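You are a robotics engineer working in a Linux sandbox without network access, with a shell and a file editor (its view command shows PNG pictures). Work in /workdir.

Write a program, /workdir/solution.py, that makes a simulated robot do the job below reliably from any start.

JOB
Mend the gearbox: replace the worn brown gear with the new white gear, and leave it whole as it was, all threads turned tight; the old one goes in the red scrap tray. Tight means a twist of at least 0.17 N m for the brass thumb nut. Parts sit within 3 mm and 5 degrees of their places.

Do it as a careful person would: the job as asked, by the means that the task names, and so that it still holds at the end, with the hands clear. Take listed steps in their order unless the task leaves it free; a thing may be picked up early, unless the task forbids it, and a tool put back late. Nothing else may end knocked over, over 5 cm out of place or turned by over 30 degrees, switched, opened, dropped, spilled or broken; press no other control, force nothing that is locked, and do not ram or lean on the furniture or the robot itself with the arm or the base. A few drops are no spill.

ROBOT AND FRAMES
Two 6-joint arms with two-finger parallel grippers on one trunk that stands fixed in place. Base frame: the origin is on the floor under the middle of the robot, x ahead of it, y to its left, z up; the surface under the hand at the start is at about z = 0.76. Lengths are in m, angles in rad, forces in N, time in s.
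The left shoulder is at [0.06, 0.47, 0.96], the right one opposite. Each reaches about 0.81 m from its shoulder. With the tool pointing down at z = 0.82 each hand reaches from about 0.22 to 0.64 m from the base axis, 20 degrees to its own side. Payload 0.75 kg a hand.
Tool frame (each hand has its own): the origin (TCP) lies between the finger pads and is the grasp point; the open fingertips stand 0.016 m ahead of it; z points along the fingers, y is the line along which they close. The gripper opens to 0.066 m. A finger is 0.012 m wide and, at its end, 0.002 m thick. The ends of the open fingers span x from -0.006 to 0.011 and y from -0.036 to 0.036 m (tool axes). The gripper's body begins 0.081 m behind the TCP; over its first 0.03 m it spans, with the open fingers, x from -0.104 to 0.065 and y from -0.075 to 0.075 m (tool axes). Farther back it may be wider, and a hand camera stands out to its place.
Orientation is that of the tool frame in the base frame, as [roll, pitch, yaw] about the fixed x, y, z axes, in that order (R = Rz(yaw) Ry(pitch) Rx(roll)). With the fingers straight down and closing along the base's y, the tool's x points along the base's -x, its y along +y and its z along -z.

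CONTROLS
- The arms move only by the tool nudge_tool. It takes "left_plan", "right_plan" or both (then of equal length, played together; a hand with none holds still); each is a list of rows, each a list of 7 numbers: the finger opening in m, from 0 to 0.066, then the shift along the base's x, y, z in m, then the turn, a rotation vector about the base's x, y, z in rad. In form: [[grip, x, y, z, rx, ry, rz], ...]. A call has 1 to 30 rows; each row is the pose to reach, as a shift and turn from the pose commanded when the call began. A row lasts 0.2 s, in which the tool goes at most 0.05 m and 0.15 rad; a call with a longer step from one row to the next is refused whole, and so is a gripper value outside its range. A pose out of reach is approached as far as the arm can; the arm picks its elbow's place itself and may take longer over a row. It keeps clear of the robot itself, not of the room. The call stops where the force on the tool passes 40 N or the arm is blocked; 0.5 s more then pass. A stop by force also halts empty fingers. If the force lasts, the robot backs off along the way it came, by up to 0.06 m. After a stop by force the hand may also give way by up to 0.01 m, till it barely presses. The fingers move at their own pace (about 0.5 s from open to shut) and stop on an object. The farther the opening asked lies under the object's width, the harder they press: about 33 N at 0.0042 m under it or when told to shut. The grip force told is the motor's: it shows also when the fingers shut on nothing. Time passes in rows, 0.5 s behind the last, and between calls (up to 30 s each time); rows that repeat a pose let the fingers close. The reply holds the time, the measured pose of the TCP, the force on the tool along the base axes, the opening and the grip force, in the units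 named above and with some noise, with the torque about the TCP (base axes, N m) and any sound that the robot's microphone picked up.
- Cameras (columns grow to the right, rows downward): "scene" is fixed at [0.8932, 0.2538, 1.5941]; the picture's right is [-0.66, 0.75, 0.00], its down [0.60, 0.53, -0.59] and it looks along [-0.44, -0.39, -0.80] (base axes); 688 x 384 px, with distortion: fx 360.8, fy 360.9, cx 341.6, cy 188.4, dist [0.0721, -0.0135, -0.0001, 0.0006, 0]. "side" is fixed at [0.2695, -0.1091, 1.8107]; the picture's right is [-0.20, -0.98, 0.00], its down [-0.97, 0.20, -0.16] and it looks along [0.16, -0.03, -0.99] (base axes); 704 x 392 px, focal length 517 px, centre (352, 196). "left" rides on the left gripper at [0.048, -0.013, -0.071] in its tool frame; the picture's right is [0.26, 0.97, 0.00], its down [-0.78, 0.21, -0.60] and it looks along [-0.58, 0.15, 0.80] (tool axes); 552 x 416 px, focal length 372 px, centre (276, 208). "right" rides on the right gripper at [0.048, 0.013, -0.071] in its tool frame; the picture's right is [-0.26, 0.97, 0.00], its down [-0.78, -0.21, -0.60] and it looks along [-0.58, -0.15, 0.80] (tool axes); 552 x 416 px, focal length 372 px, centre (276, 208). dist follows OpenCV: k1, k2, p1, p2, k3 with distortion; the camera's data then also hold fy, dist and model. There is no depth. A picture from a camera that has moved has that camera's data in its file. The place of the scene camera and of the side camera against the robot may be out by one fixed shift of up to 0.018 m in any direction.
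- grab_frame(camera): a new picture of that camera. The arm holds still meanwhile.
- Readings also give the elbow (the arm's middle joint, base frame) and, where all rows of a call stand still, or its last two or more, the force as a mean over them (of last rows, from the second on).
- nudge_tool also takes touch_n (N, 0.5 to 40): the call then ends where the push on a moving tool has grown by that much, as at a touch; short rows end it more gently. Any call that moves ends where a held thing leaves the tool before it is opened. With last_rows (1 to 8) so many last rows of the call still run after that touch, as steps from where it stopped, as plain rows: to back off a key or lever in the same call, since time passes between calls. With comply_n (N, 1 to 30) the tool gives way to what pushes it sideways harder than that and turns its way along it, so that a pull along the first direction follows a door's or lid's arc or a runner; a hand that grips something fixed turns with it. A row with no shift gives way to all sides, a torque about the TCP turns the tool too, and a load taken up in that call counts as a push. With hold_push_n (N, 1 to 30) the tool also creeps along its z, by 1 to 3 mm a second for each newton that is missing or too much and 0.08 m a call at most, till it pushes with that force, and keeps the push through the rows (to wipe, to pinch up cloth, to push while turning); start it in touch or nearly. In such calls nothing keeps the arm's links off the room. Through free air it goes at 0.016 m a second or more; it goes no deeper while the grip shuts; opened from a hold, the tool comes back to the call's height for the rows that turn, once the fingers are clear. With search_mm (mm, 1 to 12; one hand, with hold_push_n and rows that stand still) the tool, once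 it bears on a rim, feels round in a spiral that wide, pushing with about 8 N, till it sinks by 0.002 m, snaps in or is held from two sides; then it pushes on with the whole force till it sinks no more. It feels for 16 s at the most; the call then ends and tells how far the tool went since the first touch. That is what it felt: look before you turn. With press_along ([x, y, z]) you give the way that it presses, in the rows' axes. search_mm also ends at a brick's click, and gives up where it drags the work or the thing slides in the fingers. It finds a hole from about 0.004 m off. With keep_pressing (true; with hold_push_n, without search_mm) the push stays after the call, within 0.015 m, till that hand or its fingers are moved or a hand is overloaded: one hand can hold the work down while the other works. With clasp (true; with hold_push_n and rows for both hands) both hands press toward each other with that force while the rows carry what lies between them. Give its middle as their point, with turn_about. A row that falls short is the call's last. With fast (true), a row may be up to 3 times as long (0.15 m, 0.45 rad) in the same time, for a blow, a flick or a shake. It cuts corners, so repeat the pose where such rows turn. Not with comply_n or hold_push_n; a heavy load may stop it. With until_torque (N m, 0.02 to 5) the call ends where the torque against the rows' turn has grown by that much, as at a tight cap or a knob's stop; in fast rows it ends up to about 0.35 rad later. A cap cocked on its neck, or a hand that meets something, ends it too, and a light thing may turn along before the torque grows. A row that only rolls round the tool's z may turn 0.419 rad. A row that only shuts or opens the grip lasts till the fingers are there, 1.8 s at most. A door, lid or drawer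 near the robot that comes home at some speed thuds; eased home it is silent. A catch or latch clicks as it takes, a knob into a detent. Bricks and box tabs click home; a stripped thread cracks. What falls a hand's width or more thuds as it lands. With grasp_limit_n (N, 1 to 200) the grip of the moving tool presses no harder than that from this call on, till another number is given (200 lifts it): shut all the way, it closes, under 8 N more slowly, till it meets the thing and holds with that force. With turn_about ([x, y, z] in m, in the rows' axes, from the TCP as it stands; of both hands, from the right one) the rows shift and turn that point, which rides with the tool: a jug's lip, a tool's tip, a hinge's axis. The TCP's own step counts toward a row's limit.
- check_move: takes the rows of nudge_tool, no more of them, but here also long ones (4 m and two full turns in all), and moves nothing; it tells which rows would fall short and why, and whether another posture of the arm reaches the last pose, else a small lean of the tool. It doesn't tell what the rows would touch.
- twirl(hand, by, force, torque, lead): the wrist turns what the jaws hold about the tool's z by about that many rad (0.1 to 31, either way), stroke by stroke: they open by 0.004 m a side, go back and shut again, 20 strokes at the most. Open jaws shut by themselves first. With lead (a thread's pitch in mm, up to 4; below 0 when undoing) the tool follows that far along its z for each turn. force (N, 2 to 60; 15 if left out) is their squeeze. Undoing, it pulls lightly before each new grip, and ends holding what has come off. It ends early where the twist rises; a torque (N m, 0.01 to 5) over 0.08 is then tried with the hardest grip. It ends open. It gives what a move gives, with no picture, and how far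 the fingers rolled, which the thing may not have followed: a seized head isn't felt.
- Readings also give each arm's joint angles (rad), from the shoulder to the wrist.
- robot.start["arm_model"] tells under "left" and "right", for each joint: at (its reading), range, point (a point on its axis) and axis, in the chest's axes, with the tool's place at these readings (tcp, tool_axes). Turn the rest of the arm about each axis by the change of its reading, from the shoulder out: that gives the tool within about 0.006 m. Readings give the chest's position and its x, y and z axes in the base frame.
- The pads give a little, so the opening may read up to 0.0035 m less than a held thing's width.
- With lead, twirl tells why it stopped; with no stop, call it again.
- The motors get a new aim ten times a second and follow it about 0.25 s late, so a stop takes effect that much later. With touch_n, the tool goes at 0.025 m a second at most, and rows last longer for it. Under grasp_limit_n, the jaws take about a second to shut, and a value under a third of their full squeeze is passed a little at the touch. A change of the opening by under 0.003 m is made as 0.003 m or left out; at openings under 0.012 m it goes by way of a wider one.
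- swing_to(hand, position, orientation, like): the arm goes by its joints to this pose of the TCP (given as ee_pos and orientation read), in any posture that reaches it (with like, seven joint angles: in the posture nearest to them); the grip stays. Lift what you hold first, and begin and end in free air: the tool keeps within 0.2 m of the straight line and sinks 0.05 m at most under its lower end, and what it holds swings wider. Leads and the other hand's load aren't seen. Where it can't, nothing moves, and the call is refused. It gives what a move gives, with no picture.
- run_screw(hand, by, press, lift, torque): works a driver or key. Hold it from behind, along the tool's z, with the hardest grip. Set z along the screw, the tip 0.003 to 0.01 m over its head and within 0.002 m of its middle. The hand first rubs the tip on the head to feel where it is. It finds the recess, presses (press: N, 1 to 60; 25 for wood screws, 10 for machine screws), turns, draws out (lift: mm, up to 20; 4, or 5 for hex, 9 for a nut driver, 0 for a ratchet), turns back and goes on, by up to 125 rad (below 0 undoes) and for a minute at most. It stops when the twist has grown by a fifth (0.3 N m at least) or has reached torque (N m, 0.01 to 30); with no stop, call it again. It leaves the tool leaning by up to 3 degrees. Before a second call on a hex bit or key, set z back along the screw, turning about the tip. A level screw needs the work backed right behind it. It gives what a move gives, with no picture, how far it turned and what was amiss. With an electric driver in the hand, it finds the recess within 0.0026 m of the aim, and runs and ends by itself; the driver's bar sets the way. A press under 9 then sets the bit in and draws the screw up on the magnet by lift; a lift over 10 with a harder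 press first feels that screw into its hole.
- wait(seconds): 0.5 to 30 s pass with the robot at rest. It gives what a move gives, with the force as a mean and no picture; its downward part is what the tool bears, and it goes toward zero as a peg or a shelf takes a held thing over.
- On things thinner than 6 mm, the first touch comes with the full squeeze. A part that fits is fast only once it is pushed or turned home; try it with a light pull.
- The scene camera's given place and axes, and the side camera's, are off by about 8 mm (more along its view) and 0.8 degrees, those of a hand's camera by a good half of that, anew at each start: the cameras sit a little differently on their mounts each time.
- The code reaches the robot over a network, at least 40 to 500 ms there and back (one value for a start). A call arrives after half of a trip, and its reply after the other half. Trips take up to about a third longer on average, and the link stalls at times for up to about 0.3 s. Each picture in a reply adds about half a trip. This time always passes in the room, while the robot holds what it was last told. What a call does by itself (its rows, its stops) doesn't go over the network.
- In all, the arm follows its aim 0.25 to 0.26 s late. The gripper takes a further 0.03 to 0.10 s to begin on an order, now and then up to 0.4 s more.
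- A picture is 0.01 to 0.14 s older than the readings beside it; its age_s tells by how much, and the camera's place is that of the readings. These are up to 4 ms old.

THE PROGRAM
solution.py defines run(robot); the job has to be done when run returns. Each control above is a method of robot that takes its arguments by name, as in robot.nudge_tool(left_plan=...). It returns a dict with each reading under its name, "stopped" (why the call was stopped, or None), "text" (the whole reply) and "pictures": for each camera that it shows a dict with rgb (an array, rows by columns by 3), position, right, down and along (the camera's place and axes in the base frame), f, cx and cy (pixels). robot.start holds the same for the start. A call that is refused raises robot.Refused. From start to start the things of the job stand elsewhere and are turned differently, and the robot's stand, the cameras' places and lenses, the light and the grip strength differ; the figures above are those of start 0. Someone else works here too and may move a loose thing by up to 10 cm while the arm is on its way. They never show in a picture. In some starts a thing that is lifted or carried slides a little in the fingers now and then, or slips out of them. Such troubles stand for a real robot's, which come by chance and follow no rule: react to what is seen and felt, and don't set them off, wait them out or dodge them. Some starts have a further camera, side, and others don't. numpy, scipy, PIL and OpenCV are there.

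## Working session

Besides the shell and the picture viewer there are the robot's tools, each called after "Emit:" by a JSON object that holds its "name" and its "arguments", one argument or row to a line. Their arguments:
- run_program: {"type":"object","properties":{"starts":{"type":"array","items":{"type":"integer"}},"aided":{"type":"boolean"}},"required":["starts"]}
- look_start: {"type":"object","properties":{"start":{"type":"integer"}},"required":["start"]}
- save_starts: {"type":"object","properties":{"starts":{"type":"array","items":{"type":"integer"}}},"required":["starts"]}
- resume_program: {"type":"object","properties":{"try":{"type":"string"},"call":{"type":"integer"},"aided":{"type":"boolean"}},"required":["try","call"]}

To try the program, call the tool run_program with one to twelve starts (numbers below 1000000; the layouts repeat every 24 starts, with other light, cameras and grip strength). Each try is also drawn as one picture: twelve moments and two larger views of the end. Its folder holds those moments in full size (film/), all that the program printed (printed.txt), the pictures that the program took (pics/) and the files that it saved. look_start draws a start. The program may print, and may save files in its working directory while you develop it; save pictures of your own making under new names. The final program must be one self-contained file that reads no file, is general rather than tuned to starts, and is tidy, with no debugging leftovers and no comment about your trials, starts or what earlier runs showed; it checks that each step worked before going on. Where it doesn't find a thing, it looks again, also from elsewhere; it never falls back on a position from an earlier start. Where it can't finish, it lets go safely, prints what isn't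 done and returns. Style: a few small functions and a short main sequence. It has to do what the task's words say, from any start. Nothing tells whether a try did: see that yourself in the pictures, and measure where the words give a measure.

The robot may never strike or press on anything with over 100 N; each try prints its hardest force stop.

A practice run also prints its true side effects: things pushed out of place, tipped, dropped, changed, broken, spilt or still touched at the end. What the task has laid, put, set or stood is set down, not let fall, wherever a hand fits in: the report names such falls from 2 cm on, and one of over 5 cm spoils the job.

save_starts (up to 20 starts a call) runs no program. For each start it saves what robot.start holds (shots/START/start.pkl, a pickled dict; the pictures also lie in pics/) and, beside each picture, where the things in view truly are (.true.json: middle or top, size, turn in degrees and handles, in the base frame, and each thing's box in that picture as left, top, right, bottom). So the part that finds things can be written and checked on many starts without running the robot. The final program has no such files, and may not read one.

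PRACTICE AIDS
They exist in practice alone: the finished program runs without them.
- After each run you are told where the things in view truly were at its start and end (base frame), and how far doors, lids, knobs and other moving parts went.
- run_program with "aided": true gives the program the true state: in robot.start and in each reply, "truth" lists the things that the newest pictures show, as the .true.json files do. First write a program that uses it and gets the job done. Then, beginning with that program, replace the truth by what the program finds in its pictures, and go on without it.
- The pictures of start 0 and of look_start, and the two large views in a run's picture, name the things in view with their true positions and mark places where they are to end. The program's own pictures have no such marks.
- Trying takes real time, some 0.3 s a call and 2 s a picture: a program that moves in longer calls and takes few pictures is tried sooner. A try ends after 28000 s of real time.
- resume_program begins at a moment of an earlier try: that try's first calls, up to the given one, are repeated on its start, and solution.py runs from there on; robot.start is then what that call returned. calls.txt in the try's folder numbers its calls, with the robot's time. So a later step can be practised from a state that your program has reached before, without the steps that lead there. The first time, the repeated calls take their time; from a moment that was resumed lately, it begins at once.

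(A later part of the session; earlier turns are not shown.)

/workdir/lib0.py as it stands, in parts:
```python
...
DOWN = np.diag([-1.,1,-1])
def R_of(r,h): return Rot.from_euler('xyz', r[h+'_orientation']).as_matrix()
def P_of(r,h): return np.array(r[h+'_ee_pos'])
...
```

View /workdir/v/a.png

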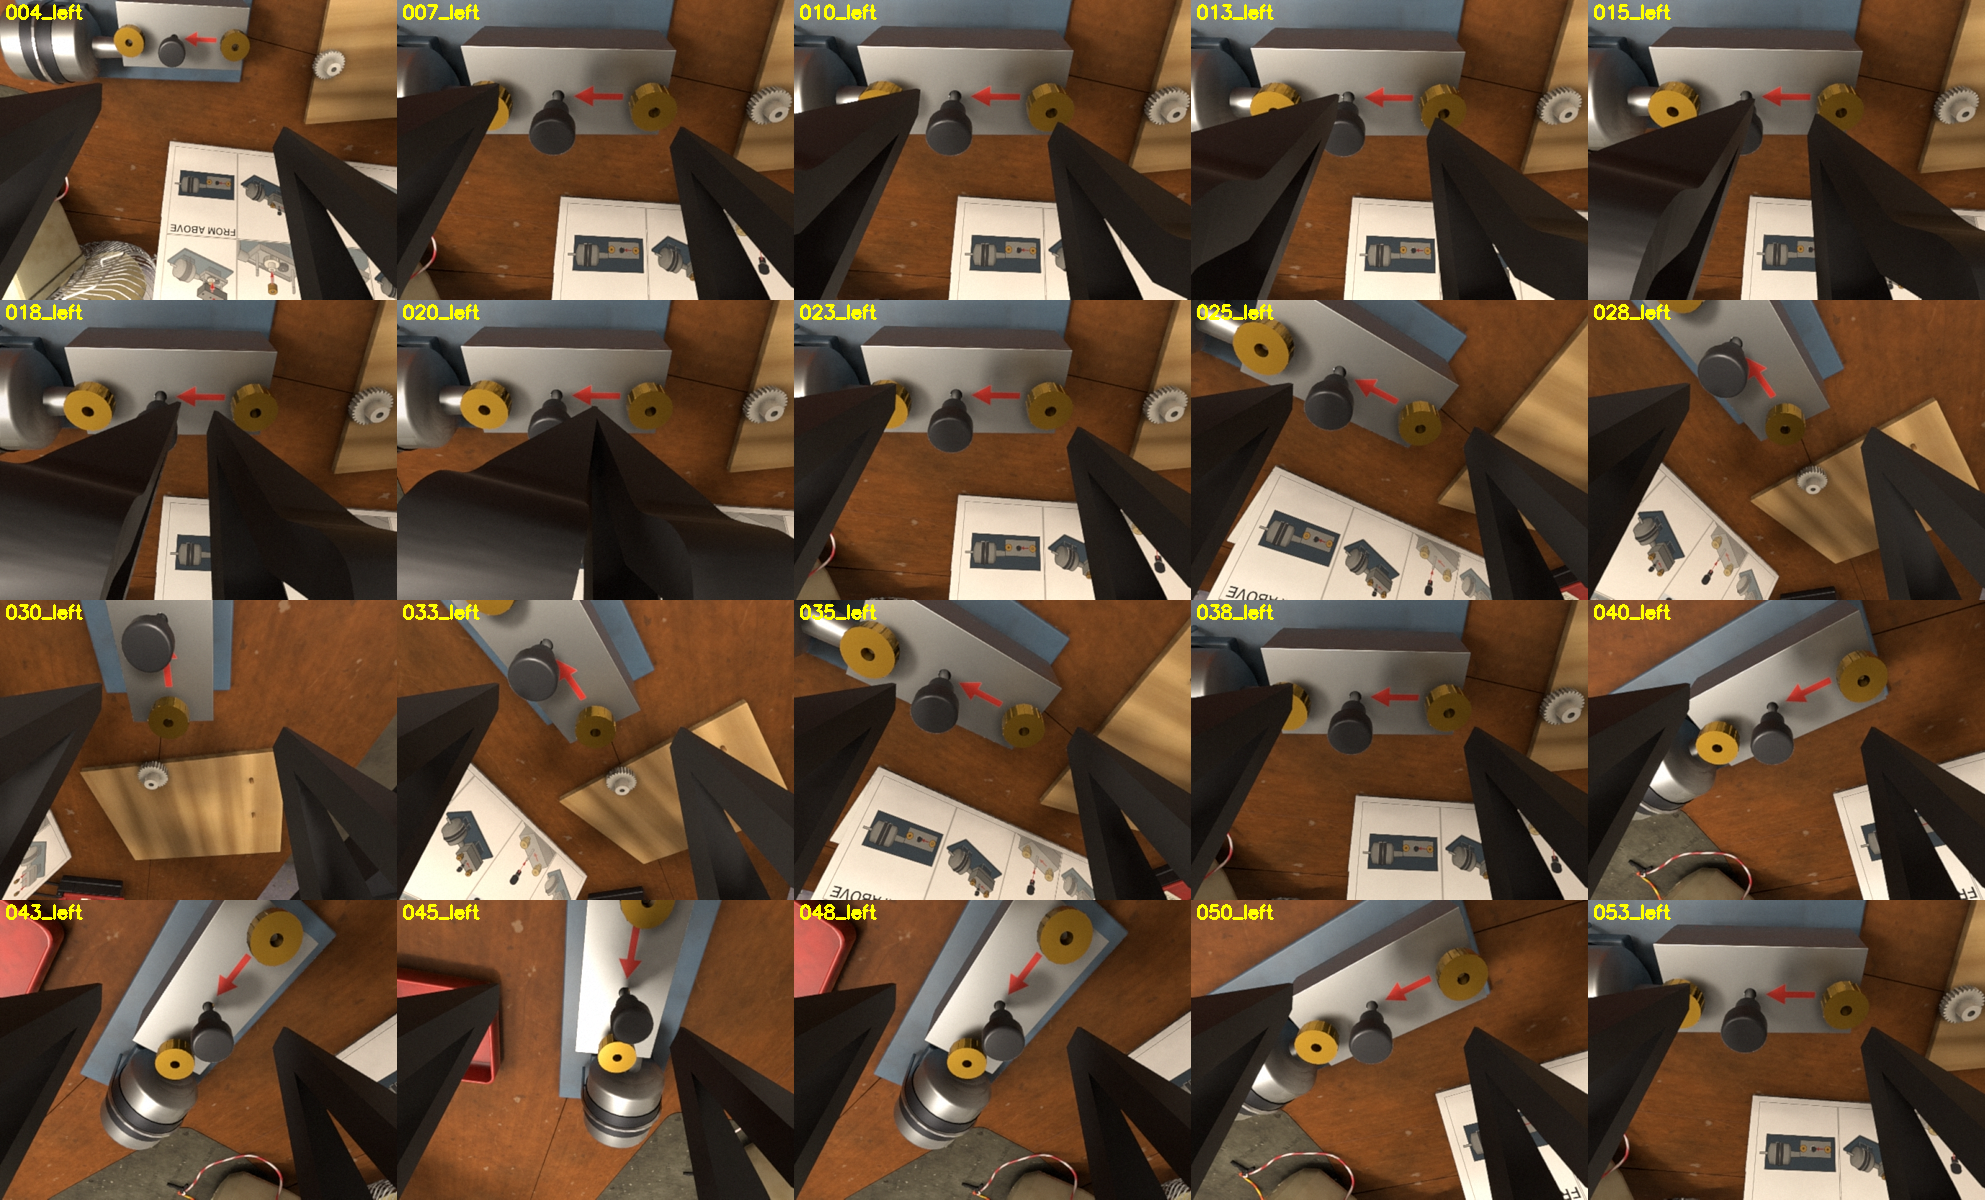

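View /workdir/v/b.png

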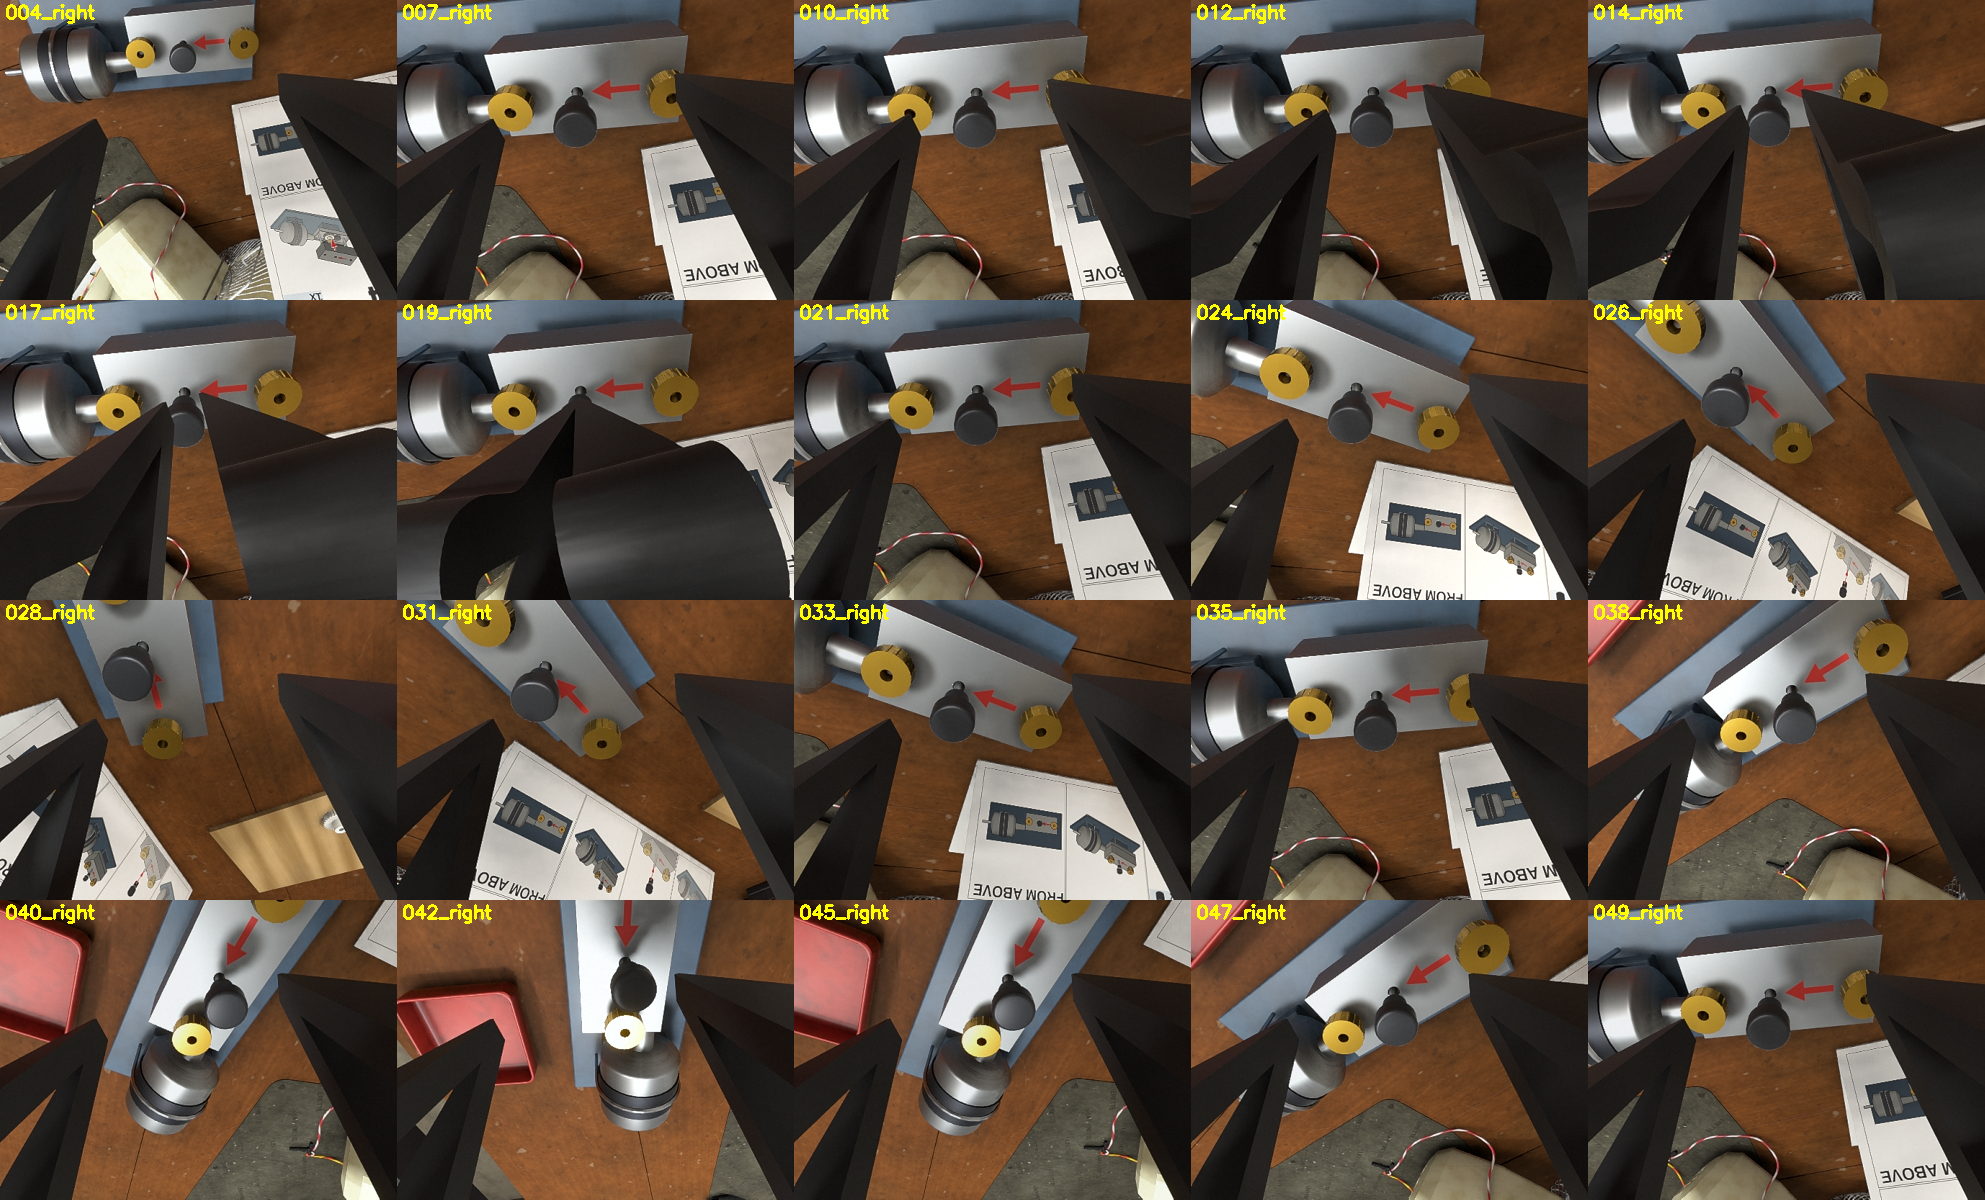

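```bash
cd /workdir; cat > vis0.py <<'E'
import numpy as np, cv2
from scipy.spatial.transform import Rotation as Rot
from scipy.ndimage import map_coordinates
def T_(R=np.eye(3),p=(0,0,0)):
    T=np.eye(4); T[:3,:3]=R; T[:3,3]=p; return T
inv=np.linalg.inv
def rv(v): return Rot.from_rotvec(v).as_matrix()
def twist(x): return T_(rv(x[3:]),x[:3])
def untwist(T): return np.r_[T[:3,3],Rot.from_matrix(T[:3,:3]).as_rotvec()]
def app(T,P): return np.asarray(P)@T[:3,:3].T+T[:3,3]
def camT(pic):
    R=np.array([pic['right'],pic['down'],pic['along']]).T
    return T_(Rot.from_matrix(R).as_matrix(),pic['position'])
def toolT(r,h): return T_(Rot.from_euler('xyz',r[h+'_orientation']).as_matrix(),r[h+'_ee_pos'])
def proj(pic,Pc): return Pc[...,:2]/Pc[...,2:]*pic['f']+[pic['cx']-.5,pic['cy']-.5]
def ray(pic,uv):
    uv=np.asarray(uv,float); d=np.concatenate([(uv-[pic['cx']-.5,pic['cy']-.5])/pic['f'],np.ones(uv.shape[:-1]+(1,))],-1); return d
def seg(a,b,step=0.002):
    a,b=np.array(a,float),np.array(b,float); n=max(2,int(np.linalg.norm(b-a)/step)); t=(np.arange(n)+.5)/n
    return np.hstack([a+np.outer(t,b-a),np.tile((b-a)/np.linalg.norm(b-a),(n,1))])
def poly(pts,step=0.002): return np.vstack([seg(pts[i-1],pts[i],step) for i in range(len(pts))])
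def circ(x,y,z,r,n=32):
    a=np.arange(n)*2*np.pi/n; c,s=np.cos(a),np.sin(a); o=np.zeros(n)
    return np.c_[x+r*c,y+r*s,z+o,-s,c,o]
def hidden(eye,P,solids,eps=0.0004):
    D=P-eye; out=np.zeros(len(P),bool)
    with np.errstate(all='ignore'):
      for s in solids:
        if s[0]=='box':
            lo,hi=np.array(s[1])+eps,np.array(s[2])-eps
            a,b=(lo-eye)/D,(hi-eye)/D
            t0,t1=np.minimum(a,b).max(1),np.maximum(a,b).min(1)
        else:
            _,x,y,r,z0,z1=s; r-=eps
            e=eye[:2]-[x,y]; A=(D[:,:2]**2).sum(1); B=D[:,:2]@e; q=np.sqrt(B*B-A*(e@e-r*r))
            a,b=(z0+eps-eye[2])/D[:,2],(z1-eps-eye[2])/D[:,2]
            t0,t1=np.maximum((-B-q)/A,np.minimum(a,b)),np.minimum((-B+q)/A,np.maximum(a,b))
        out|=(t0<t1)&(t0<1)&(t1>0)
    return out
def prep(pic):
    if '_im' not in pic: pic['_im']=cv2.GaussianBlur(np.sqrt(pic['rgb'].astype(np.float32)+8),(0,0),0.7)
    return pic['_im']
def uvn(pic,T,E):
    uv=proj(pic,app(T,E[:,:3])); t=proj(pic,app(T,E[:,:3]+1e-4*E[:,3:6]))-uv
    t/=np.linalg.norm(t,axis=1,keepdims=True); return uv,np.c_[t[:,1],-t[:,0]]
def search(pic,uv,n,rng):
    im=prep(pic); s=np.arange(-rng-1,rng+1.01,0.5)
    t=np.c_[-n[:,1],n[:,0]]
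    prof=0
    for k in (-1.2,0,1.2):
        q=(uv[:,None]+s[None,:,None]*n[:,None]+k*t[:,None]).astype(np.float32)
        prof=prof+cv2.remap(im,q[...,0],q[...,1],cv2.INTER_LINEAR,borderMode=cv2.BORDER_REPLICATE)/3
    g=np.linalg.norm(prof[:,2:]-prof[:,:-2],axis=2); s=s[1:-1]
    pk=(g[:,1:-1]>=g[:,:-2])&(g[:,1:-1]>g[:,2:])
    sc=np.minimum(g[:,1:-1],1.2)*pk*np.exp(-.5*(s[1:-1]/rng)**2*1.5)
    i=sc.argmax(1)+1; r=np.arange(len(i)); a,b,c=g[r,i-1],g[r,i],g[r,i+1]
    off=s[i]+0.5*np.clip(0.5*(a-c)/np.minimum(a-2*b+c,-1e-6),-1,1)
    return off,b*(sc.max(1)>0)
def visible(pic,T,E,solids,mask=None):
    eye=inv(T)[:3,3]; Pc=app(T,E[:,:3]); uv=proj(pic,Pc); H,W=pic['rgb'].shape[:2]
    ok=(Pc[:,2]>0.02)&(uv>3).all(1)&(uv<[W-4,H-4]).all(1)&~hidden(eye,E[:,:3],solids)
    if mask is not None:
        ij=np.clip(uv.round().astype(int),0,[W-1,H-1]); ok&=~mask[ij[:,1],ij[:,0]]
    return ok
def fit(pic,T,E,solids,mask=None,ranges=(12,8,5,3,2,2),sig=(0.005,0.05)):
    T0=T.copy()
    for rng in ranges:
        ok=visible(pic,T,E,solids,mask); Ev=E[ok]
        uv,n=uvn(pic,T,Ev); off,g=search(pic,uv,n,rng); tgt=uv+off[:,None]*n; w0=np.clip((g-0.12)/0.4,0,1)
        for it in range(4):
            res=lambda x:((proj(pic,app(T@twist(x),Ev[:,:3]))-tgt)*n).sum(1)
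            r=res(np.zeros(6)); J=np.array([(res(np.eye(6)[k]*1e-5)-r)/1e-5 for k in range(6)]).T
            c=max(0.6,rng/(1.5+it)); w=w0/(1+(r/c)**2)**2/c**2
            Pw=np.diag(1/np.repeat(sig,3)**2)
            dx=-np.linalg.solve(J.T@(J*w[:,None])+Pw,J.T@(w*r)+Pw@untwist(inv(T0)@T))
            T=T@twist(dx)
    r=res(np.zeros(6))
    return T,dict(ok=ok,tgt=tgt,n=n,r=r,w=w0,inl=((abs(r)<0.8)&(w0>0.3)).mean())
def shift_search(pic,T,E,solids,mask=None,rng=50):
    im=prep(pic); gx=cv2.Sobel(im,-1,1,0)/8; gy=cv2.Sobel(im,-1,0,1)/8
    ok=visible(pic,T,E,solids); uv,n=uvn(pic,T,E[ok]); H,W=im.shape[:2]
    maps=[]
    for k in range(8):
        a=k*np.pi/8; g=np.minimum(np.linalg.norm(gx*np.cos(a)+gy*np.sin(a),axis=2),0.6)-0.7*np.minimum(np.linalg.norm(-gx*np.sin(a)+gy*np.cos(a),axis=2),0.6)
        g=np.maximum(g,0)
        if mask is not None: g[mask]=0
        maps.append(np.pad(cv2.GaussianBlur(cv2.dilate(g,np.ones((5,5))),(0,0),2),rng))
    b=np.round(np.arctan2(n[:,1],n[:,0])/(np.pi/8)).astype(int)%8; S=0
    for (u,v),k in zip(uv.round().astype(int),b): S=S+maps[k][v:v+2*rng+1,u:u+2*rng+1]
    dv,du=np.array(np.unravel_index(S.argmax(),S.shape))-rng
    z=app(T,E[ok,:3])[:,2].mean()
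    return T_(p=[du*z/pic['f'],dv*z/pic['f'],0])@T
def draw(pic,T,E,solids,mask=None,sc=3,im=None,col=(0,255,0)):
    if im is None: im=cv2.resize(pic['rgb'][:,:,::-1],None,fx=sc,fy=sc,interpolation=cv2.INTER_CUBIC)
    ok=visible(pic,T,E,solids,mask)
    for u in proj(pic,app(T,E[ok,:3])): cv2.circle(im,tuple((((u+.5)*sc-.5)*16).astype(int)),20,col,-1,cv2.LINE_AA,4)
    return im
def darkmask(pic):
    g=cv2.GaussianBlur(pic['rgb'],(0,0),1).astype(int); m=((g.max(2)<60)&(g.max(2)-g.min(2)<22)).astype(np.uint8)
    m=cv2.morphologyEx(m,cv2.MORPH_OPEN,np.ones((7,7)))
    n,l=cv2.connectedComponents(m); keep=set(l[-5])|set(l[200:,3])|set(l[200:,-4]); keep.discard(0)
    return cv2.dilate(np.isin(l,list(keep)).astype(np.uint8),np.ones((11,11)))>0
E
cat > /tmp/f1.py <<'E'
import sys; sys.path.insert(0,'/workdir')
from vis0 import *
import pickle
np.set_printoptions(precision=2,suppress=True,linewidth=160)
def model(a=0.0575,b=0.028,h=0.03,sx=0.046,nz=0.019,nr=0.012,hr=0.003):
    E=[poly([(a,b,0),(-a,b,0),(-a,-b,0),(a,-b,0)]),poly([(a,b,-h),(-a,b,-h),(-a,-b,-h),(a,-b,-h)],0.004)]
    for s in(1,-1): E+=[circ(s*sx,0,nz,nr,40),circ(s*sx,0,nz,hr,12)]
    S=[('box',(-a,-b,-h),(a,b,0)),('cyl',sx,0,0.0128,0,nz-.001),('cyl',-sx,0,0.0128,0,nz-.001),('cyl',0.008,0,0.012,0.018,0.045)]
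    return np.vstack(E),S
if __name__=='__main__':
  for run in ('004_start1','004_start2'):
    L=pickle.load(open(f'runs/{run}/log.pkl','rb'))
    cov=[t for t in L[1]['truth'] if t['name']=='gearbox cover'][0]
    G=T_(rv([0,0,np.radians(cov['yaw'])]),cov['centre'][:2]+[0.846])
    E,S=model(); ims=[]
    for k,e in enumerate(L):
        pic=e['pic']; C=camT(pic); T=inv(C)@G; m=darkmask(pic)
        T=shift_search(pic,T,E,S,m)
        T,info=fit(pic,T,E,S,m,sig=(0.01,0.1)); T,info=fit(pic,T,E,S,m,(5,3,2,2),sig=(0.01,0.1))
        e['T']=T; e['inl']=info['inl']
        Tt=toolT(e['r'],e['h']); X=inv(Tt)@C
        true=G@inv(T)@inv(X)
        print(k,e['tag'],f"{info['inl']:.2f}",(true[:3,3]-Tt[:3,3])*1000,np.degrees(Rot.from_matrix(true[:3,:3]@Tt[:3,:3].T).as_rotvec()), untwist(X)[:3]*1000)
        ims.append(draw(pic,T,E,S,m))
    cv2.imwrite(f'v/{run}.png',np.vstack([np.hstack([cv2.resize(ims[k],None,fx=.5,fy=.5,interpolation=cv2.INTER_AREA) for k in row]) for row in ((0,1),(10,14))]))
    pickle.dump(L,open(f'/tmp/{run}.pkl','wb'))
E
python3 /tmp/f1.py
```

```text
0 high 0.86 [-0.66 -2.86 -5.27] [ 2.29 -1.68 -1.  ] [ 49.36 -12.45 -71.2 ]
1 g 0.75 [ 0.1   1.19 -4.41] [ 1.52 -1.79 -2.13] [ 49.2  -12.01 -70.89]
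2 g 0.75 [ 0.05  1.84 -3.69] [ 0.93 -1.65 -2.31] [ 49.   -12.04 -70.87]
3 g 0.75 [ 0.19  1.53 -4.02] [ 1.25 -1.54 -2.21] [ 48.84 -12.59 -71.37]
4 g 0.69 [ 0.99  0.1  -3.59] [ 2.08 -0.94 -1.94] [ 49.22 -12.5  -71.06]
5 g 0.66 [ 1.08  0.25 -3.63] [ 2.04 -0.97 -1.94] [ 49.32 -12.5  -71.07]
6 g 0.68 [-0.02  1.6  -4.  ] [ 1.26 -1.57 -2.22] [ 49.02 -12.32 -71.02]
7 g 0.72 [ 1.08  0.44 -2.94] [ 1.59 -0.85 -2.01] [ 49.31 -12.47 -71.5 ]
8 roll 0.36 [ 2.5  -0.96 -0.01] [0.08 0.53 0.27] [ 48.65 -11.8  -71.16]
9 roll 0.78 [-0.55 -1.36 -4.27] [ 1.44 -1.63 -2.11] [ 48.53 -11.78 -71.15]
10 roll 0.93 [ 0.17 -2.74 -4.13] [ 1.11 -1.53 -1.98] [ 47.8  -11.77 -71.03]
11 roll 0.79 [-0.06 -3.7  -3.36] [ 2.3  -1.2  -1.86] [ 48.53 -11.91 -70.78]
12 roll 0.69 [-0.35 -0.27 -3.93] [ 1.37 -1.27 -2.18] [ 48.65 -11.83 -71.  ]
13 roll 0.69 [ 0.85  0.41 -2.77] [ 1.68 -0.87 -1.98] [ 49.08 -12.63 -71.08]
14 roll 0.68 [ 1.18  2.5  -3.85] [ 1.26 -1.68 -2.1 ] [ 49.01 -13.05 -70.97]
15 roll 0.65 [ 1.44  2.4  -4.72] [ 1.31 -2.73 -2.02] [ 48.89 -13.22 -71.07]
16 roll 0.77 [ 2.88  2.41 -3.41] [ 1.13 -2.37 -1.94] [ 48.44 -13.61 -70.94]
17 roll 0.63 [ 1.03  2.39 -4.72] [ 1.44 -2.89 -2.03] [ 48.81 -13.2  -71.02]
18 roll 0.48 [ 1.1   8.38 -1.72] [-3.96 -1.74 -3.25] [ 49.18 -13.41 -71.13]
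19 roll 0.74 [ 0.02  1.6  -4.42] [ 1.4  -1.84 -2.23] [ 49.43 -12.47 -70.72]
20 shift 0.69 [ 5.28  3.46 -8.27] [ 0.73  1.83 -2.03] [ 48.96 -12.65 -70.8 ]
21 shift 0.67 [ 0.76  0.73 -2.85] [ 1.61 -0.98 -2.01] [ 48.84 -12.52 -71.15]
22 shift 0.77 [ 0.28  1.73 -4.24] [ 1.29 -1.68 -2.34] [ 49.03 -12.37 -71.25]
23 shift 0.75 [ 0.39  1.   -3.82] [ 1.47 -1.45 -1.96] [ 48.92 -12.52 -70.95]
24 shift 0.70 [ 6.01  2.79 -6.93] [ 0.99  1.11 -1.91] [ 49.31 -12.56 -71.25]
25 shift 0.75 [ 0.14  1.8  -3.72] [ 1.26 -1.57 -2.31] [ 49.1  -12.47 -70.79]
26 lean 0.75 [-0.1   0.56 -4.96] [ 1.89 -1.57 -1.69] [ 49.23 -12.03 -70.9 ]
27 lean 0.79 [ 1.1   1.8  -4.45] [ 1.11 -1.88 -2.7 ] [ 48.89 -12.49 -71.04]
28 lean 0.75 [ 0.72  2.34 -2.7 ] [ 1.01 -1.43 -2.36] [ 48.84 -12.4  -71.03]
29 lean 0.74 [-0.16  1.47 -5.51] [ 1.42 -1.75 -2.3 ] [ 49.43 -12.78 -70.94]
30 step 0.73 [ 0.41  1.55 -4.26] [ 1.26 -1.54 -2.13] [ 49.08 -12.36 -71.32]
31 step 0.72 [-0.1   1.39 -4.84] [ 1.62 -1.97 -2.13] [ 49.22 -12.52 -71.2 ]
32 step 0.71 [ 0.97  0.78 -2.59] [ 1.5  -0.66 -2.06] [ 49.08 -12.56 -70.99]
33 step 0.73 [ 0.72  0.53 -3.49] [ 1.68 -1.03 -1.96] [ 48.99 -12.31 -71.34]
34 step 0.72 [-0.1   1.4  -4.57] [ 1.56 -1.92 -2.17] [ 49.02 -12.43 -70.9 ]
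35 step 0.75 [ 0.25  1.54 -4.3 ] [ 1.26 -1.56 -2.2 ] [ 49.12 -12.35 -71.26]
36 step 0.69 [ 0.88  0.47 -3.51] [ 1.7  -1.15 -1.94] [ 49.18 -12.22 -71.14]
37 step 0.70 [ 0.98  0.16 -2.97] [ 1.76 -0.91 -1.92] [ 49.19 -12.37 -70.96]
38 step 0.71 [ 1.02  0.06 -2.72] [ 1.84 -0.83 -1.92] [ 49.03 -12.57 -71.22]
39 step 0.72 [ 0.61  0.81 -3.22] [ 1.48 -1.05 -2.03] [ 48.99 -12.24 -71.35]
40 step 0.71 [ 0.71  0.37 -2.97] [ 1.58 -1.02 -2.04] [ 49.25 -12.18 -70.82]
41 step 0.72 [ 0.06  1.22 -4.58] [ 1.6  -1.85 -2.14] [ 49.22 -12.28 -71.12]
0 high 0.78 [-0.83  8.94 -0.82] [ 2.2  -1.73 -2.12] [ 47.71  12.86 -70.62]
1 g 0.74 [0.91 9.93 0.43] [ 2.03 -1.28 -2.43] [ 47.72  12.68 -70.43]
2 g 0.74 [0.86 7.22 0.31] [ 3.57 -1.16 -1.95] [ 47.93  12.38 -70.8 ]
3 g 0.71 [1.54 7.72 0.48] [ 3.28 -0.78 -2.1 ] [ 47.99  12.49 -70.6 ]
4 g 0.73 [3.4  7.99 0.43] [ 3.17  0.59 -2.24] [ 47.76  12.34 -70.49]
5 g 0.62 [-5.3  11.95 -0.79] [ 0.84 -5.84 -2.41] [ 47.93  12.43 -70.57]
6 g 0.68 [1.37 7.07 0.36] [ 3.61 -0.79 -2.  ] [ 47.93  12.63 -70.34]
7 g 0.73 [ 0.54  9.76 -0.12] [ 2.13 -1.43 -2.36] [ 47.96  12.58 -70.61]
8 roll 0.70 [-1.14  9.29 -0.03] [ 2.32 -1.39 -2.29] [ 47.73  12.56 -70.8 ]
9 roll 0.71 [-3.64  8.44 -0.2 ] [ 2.36 -1.67 -2.19] [ 48.32  12.11 -70.46]
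10 roll 0.85 [-5.09  7.   -0.  ] [ 2.05 -1.76 -2.28] [ 48.37  12.45 -70.47]
11 roll 0.70 [-3.45  8.34  0.01] [ 2.4  -1.59 -2.16] [ 48.43  12.31 -70.53]
12 roll 0.64 [-0.98  9.51  0.28] [ 2.22 -1.21 -2.32] [ 47.98  12.44 -70.49]
13 roll 0.71 [ 0.88  9.9  -0.05] [ 2.07 -1.3  -2.39] [ 47.85  12.55 -70.59]
14 roll 0.67 [ 6.42  8.61 -1.  ] [ 1.98  1.22 -2.58] [ 47.93  12.64 -70.6 ]
15 roll 0.77 [ 1.16  7.15 -1.15] [ 1.91 -2.84 -2.34] [ 47.98  12.99 -70.59]
16 roll 0.81 [1.89 2.05 1.19] [ 3.89 -1.94 -2.24] [ 47.93  13.16 -70.46]
17 roll 0.78 [ 1.13  7.01 -0.76] [ 2.11 -2.8  -2.27] [ 47.59  12.97 -70.37]
18 roll 0.65 [ 6.16  8.74 -0.78] [ 1.82  1.35 -2.63] [ 47.48  12.77 -70.49]
19 roll 0.69 [0.98 9.89 0.  ] [ 2.08 -1.31 -2.39] [ 47.86  12.66 -70.57]
20 shift 0.69 [0.26 9.59 0.12] [ 1.87 -1.72 -2.35] [ 47.69  12.87 -70.59]
21 shift 0.50 [  3.8    6.15 -10.91] [ 0.58 -2.47 -0.52] [ 48.13  12.42 -70.45]
22 shift 0.69 [ 0.52  8.08 -0.4 ] [ 2.79 -1.61 -2.19] [ 47.96  12.44 -70.8 ]
23 shift 0.69 [1.36 9.35 1.25] [ 2.38 -0.64 -2.38] [ 47.7   12.51 -70.73]
24 shift 0.71 [ 0.17  9.36 -0.16] [ 2.17 -1.59 -2.28] [ 47.71  12.85 -70.68]
25 shift 0.70 [ 0.69 10.07  0.37] [ 2.11 -1.32 -2.43] [ 47.68  12.28 -70.33]
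26 lean 0.69 [ 0.44  8.7  -2.93] [ 1.72 -1.47 -2.53] [ 47.75  12.55 -70.87]
27 lean 0.79 [0.4  8.5  1.07] [ 3.77 -1.11 -1.38] [ 48.09  12.55 -70.65]
28 lean 0.73 [1.61 8.2  2.09] [ 2.25 -1.12 -2.64] [ 47.44  12.65 -70.53]
29 lean 0.73 [-0.13  8.32 -2.58] [ 2.95 -1.66 -1.71] [ 47.82  12.67 -70.49]
30 step 0.73 [0.67 9.82 0.09] [ 2.06 -1.31 -2.4 ] [ 47.69  12.54 -70.31]
31 step 0.72 [ 0.78 10.12  0.15] [ 2.04 -1.31 -2.41] [ 47.84  12.43 -70.61]
32 step 0.71 [0.74 9.79 0.12] [ 2.19 -1.3  -2.37] [ 47.63  12.4  -70.51]
33 step 0.73 [0.71 9.85 0.15] [ 2.15 -1.26 -2.39] [ 47.65  12.54 -70.77]
34 step 0.71 [0.87 9.91 0.03] [ 2.14 -1.26 -2.39] [ 47.95  12.63 -70.71]
35 step 0.73 [0.82 9.84 0.16] [ 2.12 -1.23 -2.39] [ 47.79  12.49 -70.64]
36 step 0.71 [0.86 9.88 0.4 ] [ 2.05 -1.27 -2.42] [ 47.78  12.55 -70.36]
37 step 0.74 [ 0.75  9.87 -0.04] [ 2.1  -1.47 -2.39] [ 47.95  12.47 -70.44]
38 step 0.70 [0.95 9.58 0.03] [ 2.15 -1.35 -2.34] [ 48.13  12.84 -70.48]
39 step 0.73 [0.82 9.92 0.19] [ 2.09 -1.24 -2.38] [ 47.65  12.7  -70.69]
40 step 0.73 [ 0.78 10.03  0.39] [ 2.07 -1.27 -2.39] [ 47.57  12.54 -70.55]
41 step 0.71 [ 0.76  9.76 -0.03] [ 2.08 -1.28 -2.42] [ 47.85  12.77 -70.84]
```

View /workdir/v/004_start1.png

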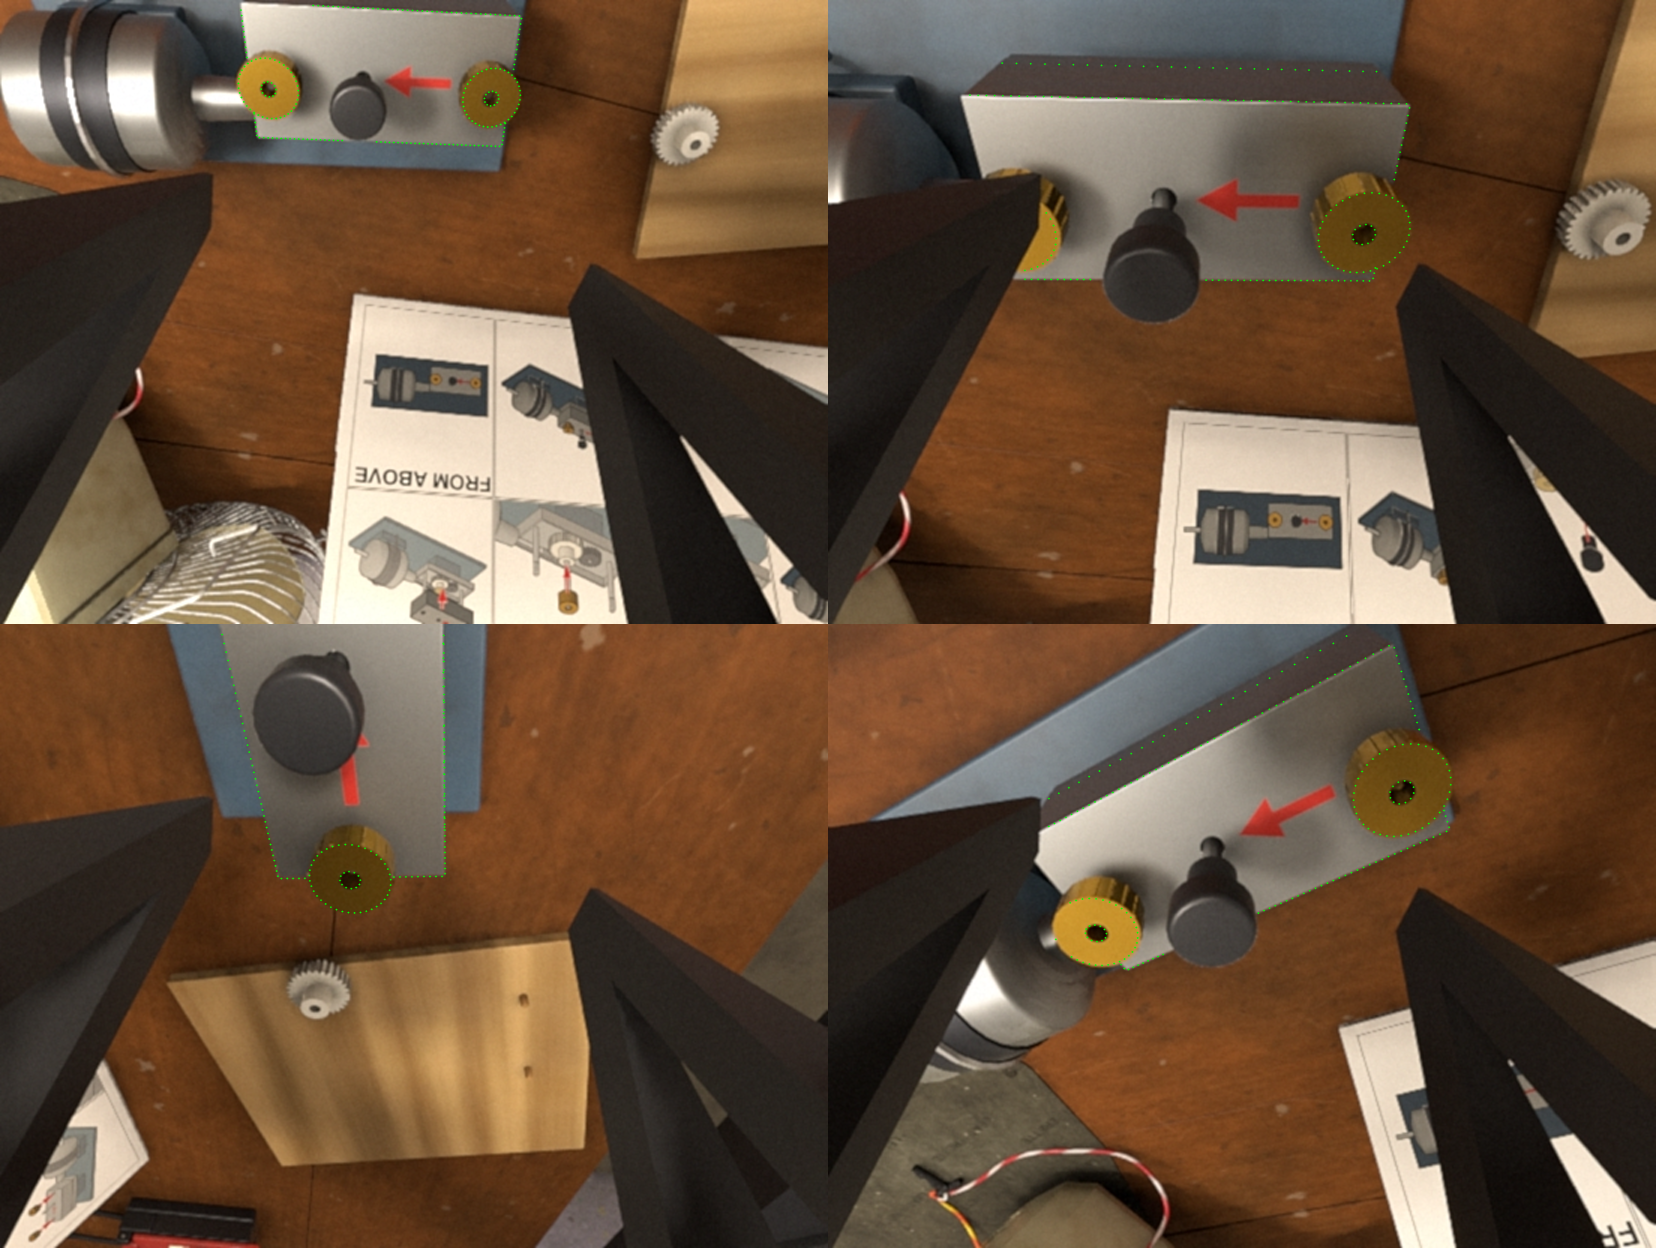

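```bash
cd /workdir; cat > /tmp/f2.py <<'E'
import sys; sys.path.insert(0,'/workdir')
from vis0 import *
import pickle
np.set_printoptions(precision=2,suppress=True,linewidth=160)
def ortho(pic,T,z,xr,yr,res=0.0002):
    X,Y=np.meshgrid(np.arange(*xr,res),np.arange(yr[1],yr[0],-res))
    uv=proj(pic,app(T,np.stack([X,Y,np.full_like(X,z)],-1))).astype(np.float32)
    im=cv2.remap(pic['rgb'][:,:,::-1].copy(),uv[...,0],uv[...,1],cv2.INTER_CUBIC)
    for x in np.arange(np.ceil(xr[0]*100),xr[1]*100): 
        u=int((x/100-xr[0])/res); cv2.line(im,(u,0),(u,12),(0,255,0)); cv2.putText(im,str(int(x)),(u-5,24),0,.4,(0,255,0))
    for y in np.arange(np.ceil(yr[0]*100),yr[1]*100): 
        v=int((yr[1]-y/100)/res); cv2.line(im,(0,v),(12,v),(0,255,0)); cv2.putText(im,str(int(y)),(14,v+4),0,.4,(0,255,0))
    return im
if __name__=='__main__':
    L=pickle.load(open('/tmp/004_start2.pkl','rb'))
    a=ortho(L[0]['pic'],L[0]['T'],-0.08,(-0.1,0.24),(-0.08,0.1),0.0004)
    b=ortho(L[15]['pic'],L[15]['T'],-0.08,(-0.1,0.24),(-0.08,0.1),0.0004)
    c=ortho(L[13]['pic'],L[13]['T'],-0.08,(-0.1,0.24),(-0.08,0.1),0.0004)
    d=ortho(L[13]['pic'],L[13]['T'],0,(-0.06,0.025),(-0.0225,0.0225),0.0001)
    cv2.imwrite('v/a.png',np.vstack([np.hstack([a,b]),np.hstack([c,d[:c.shape[0],:c.shape[1]]])]))
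E
python3 /tmp/f2.py
```

```text
(no output)
```

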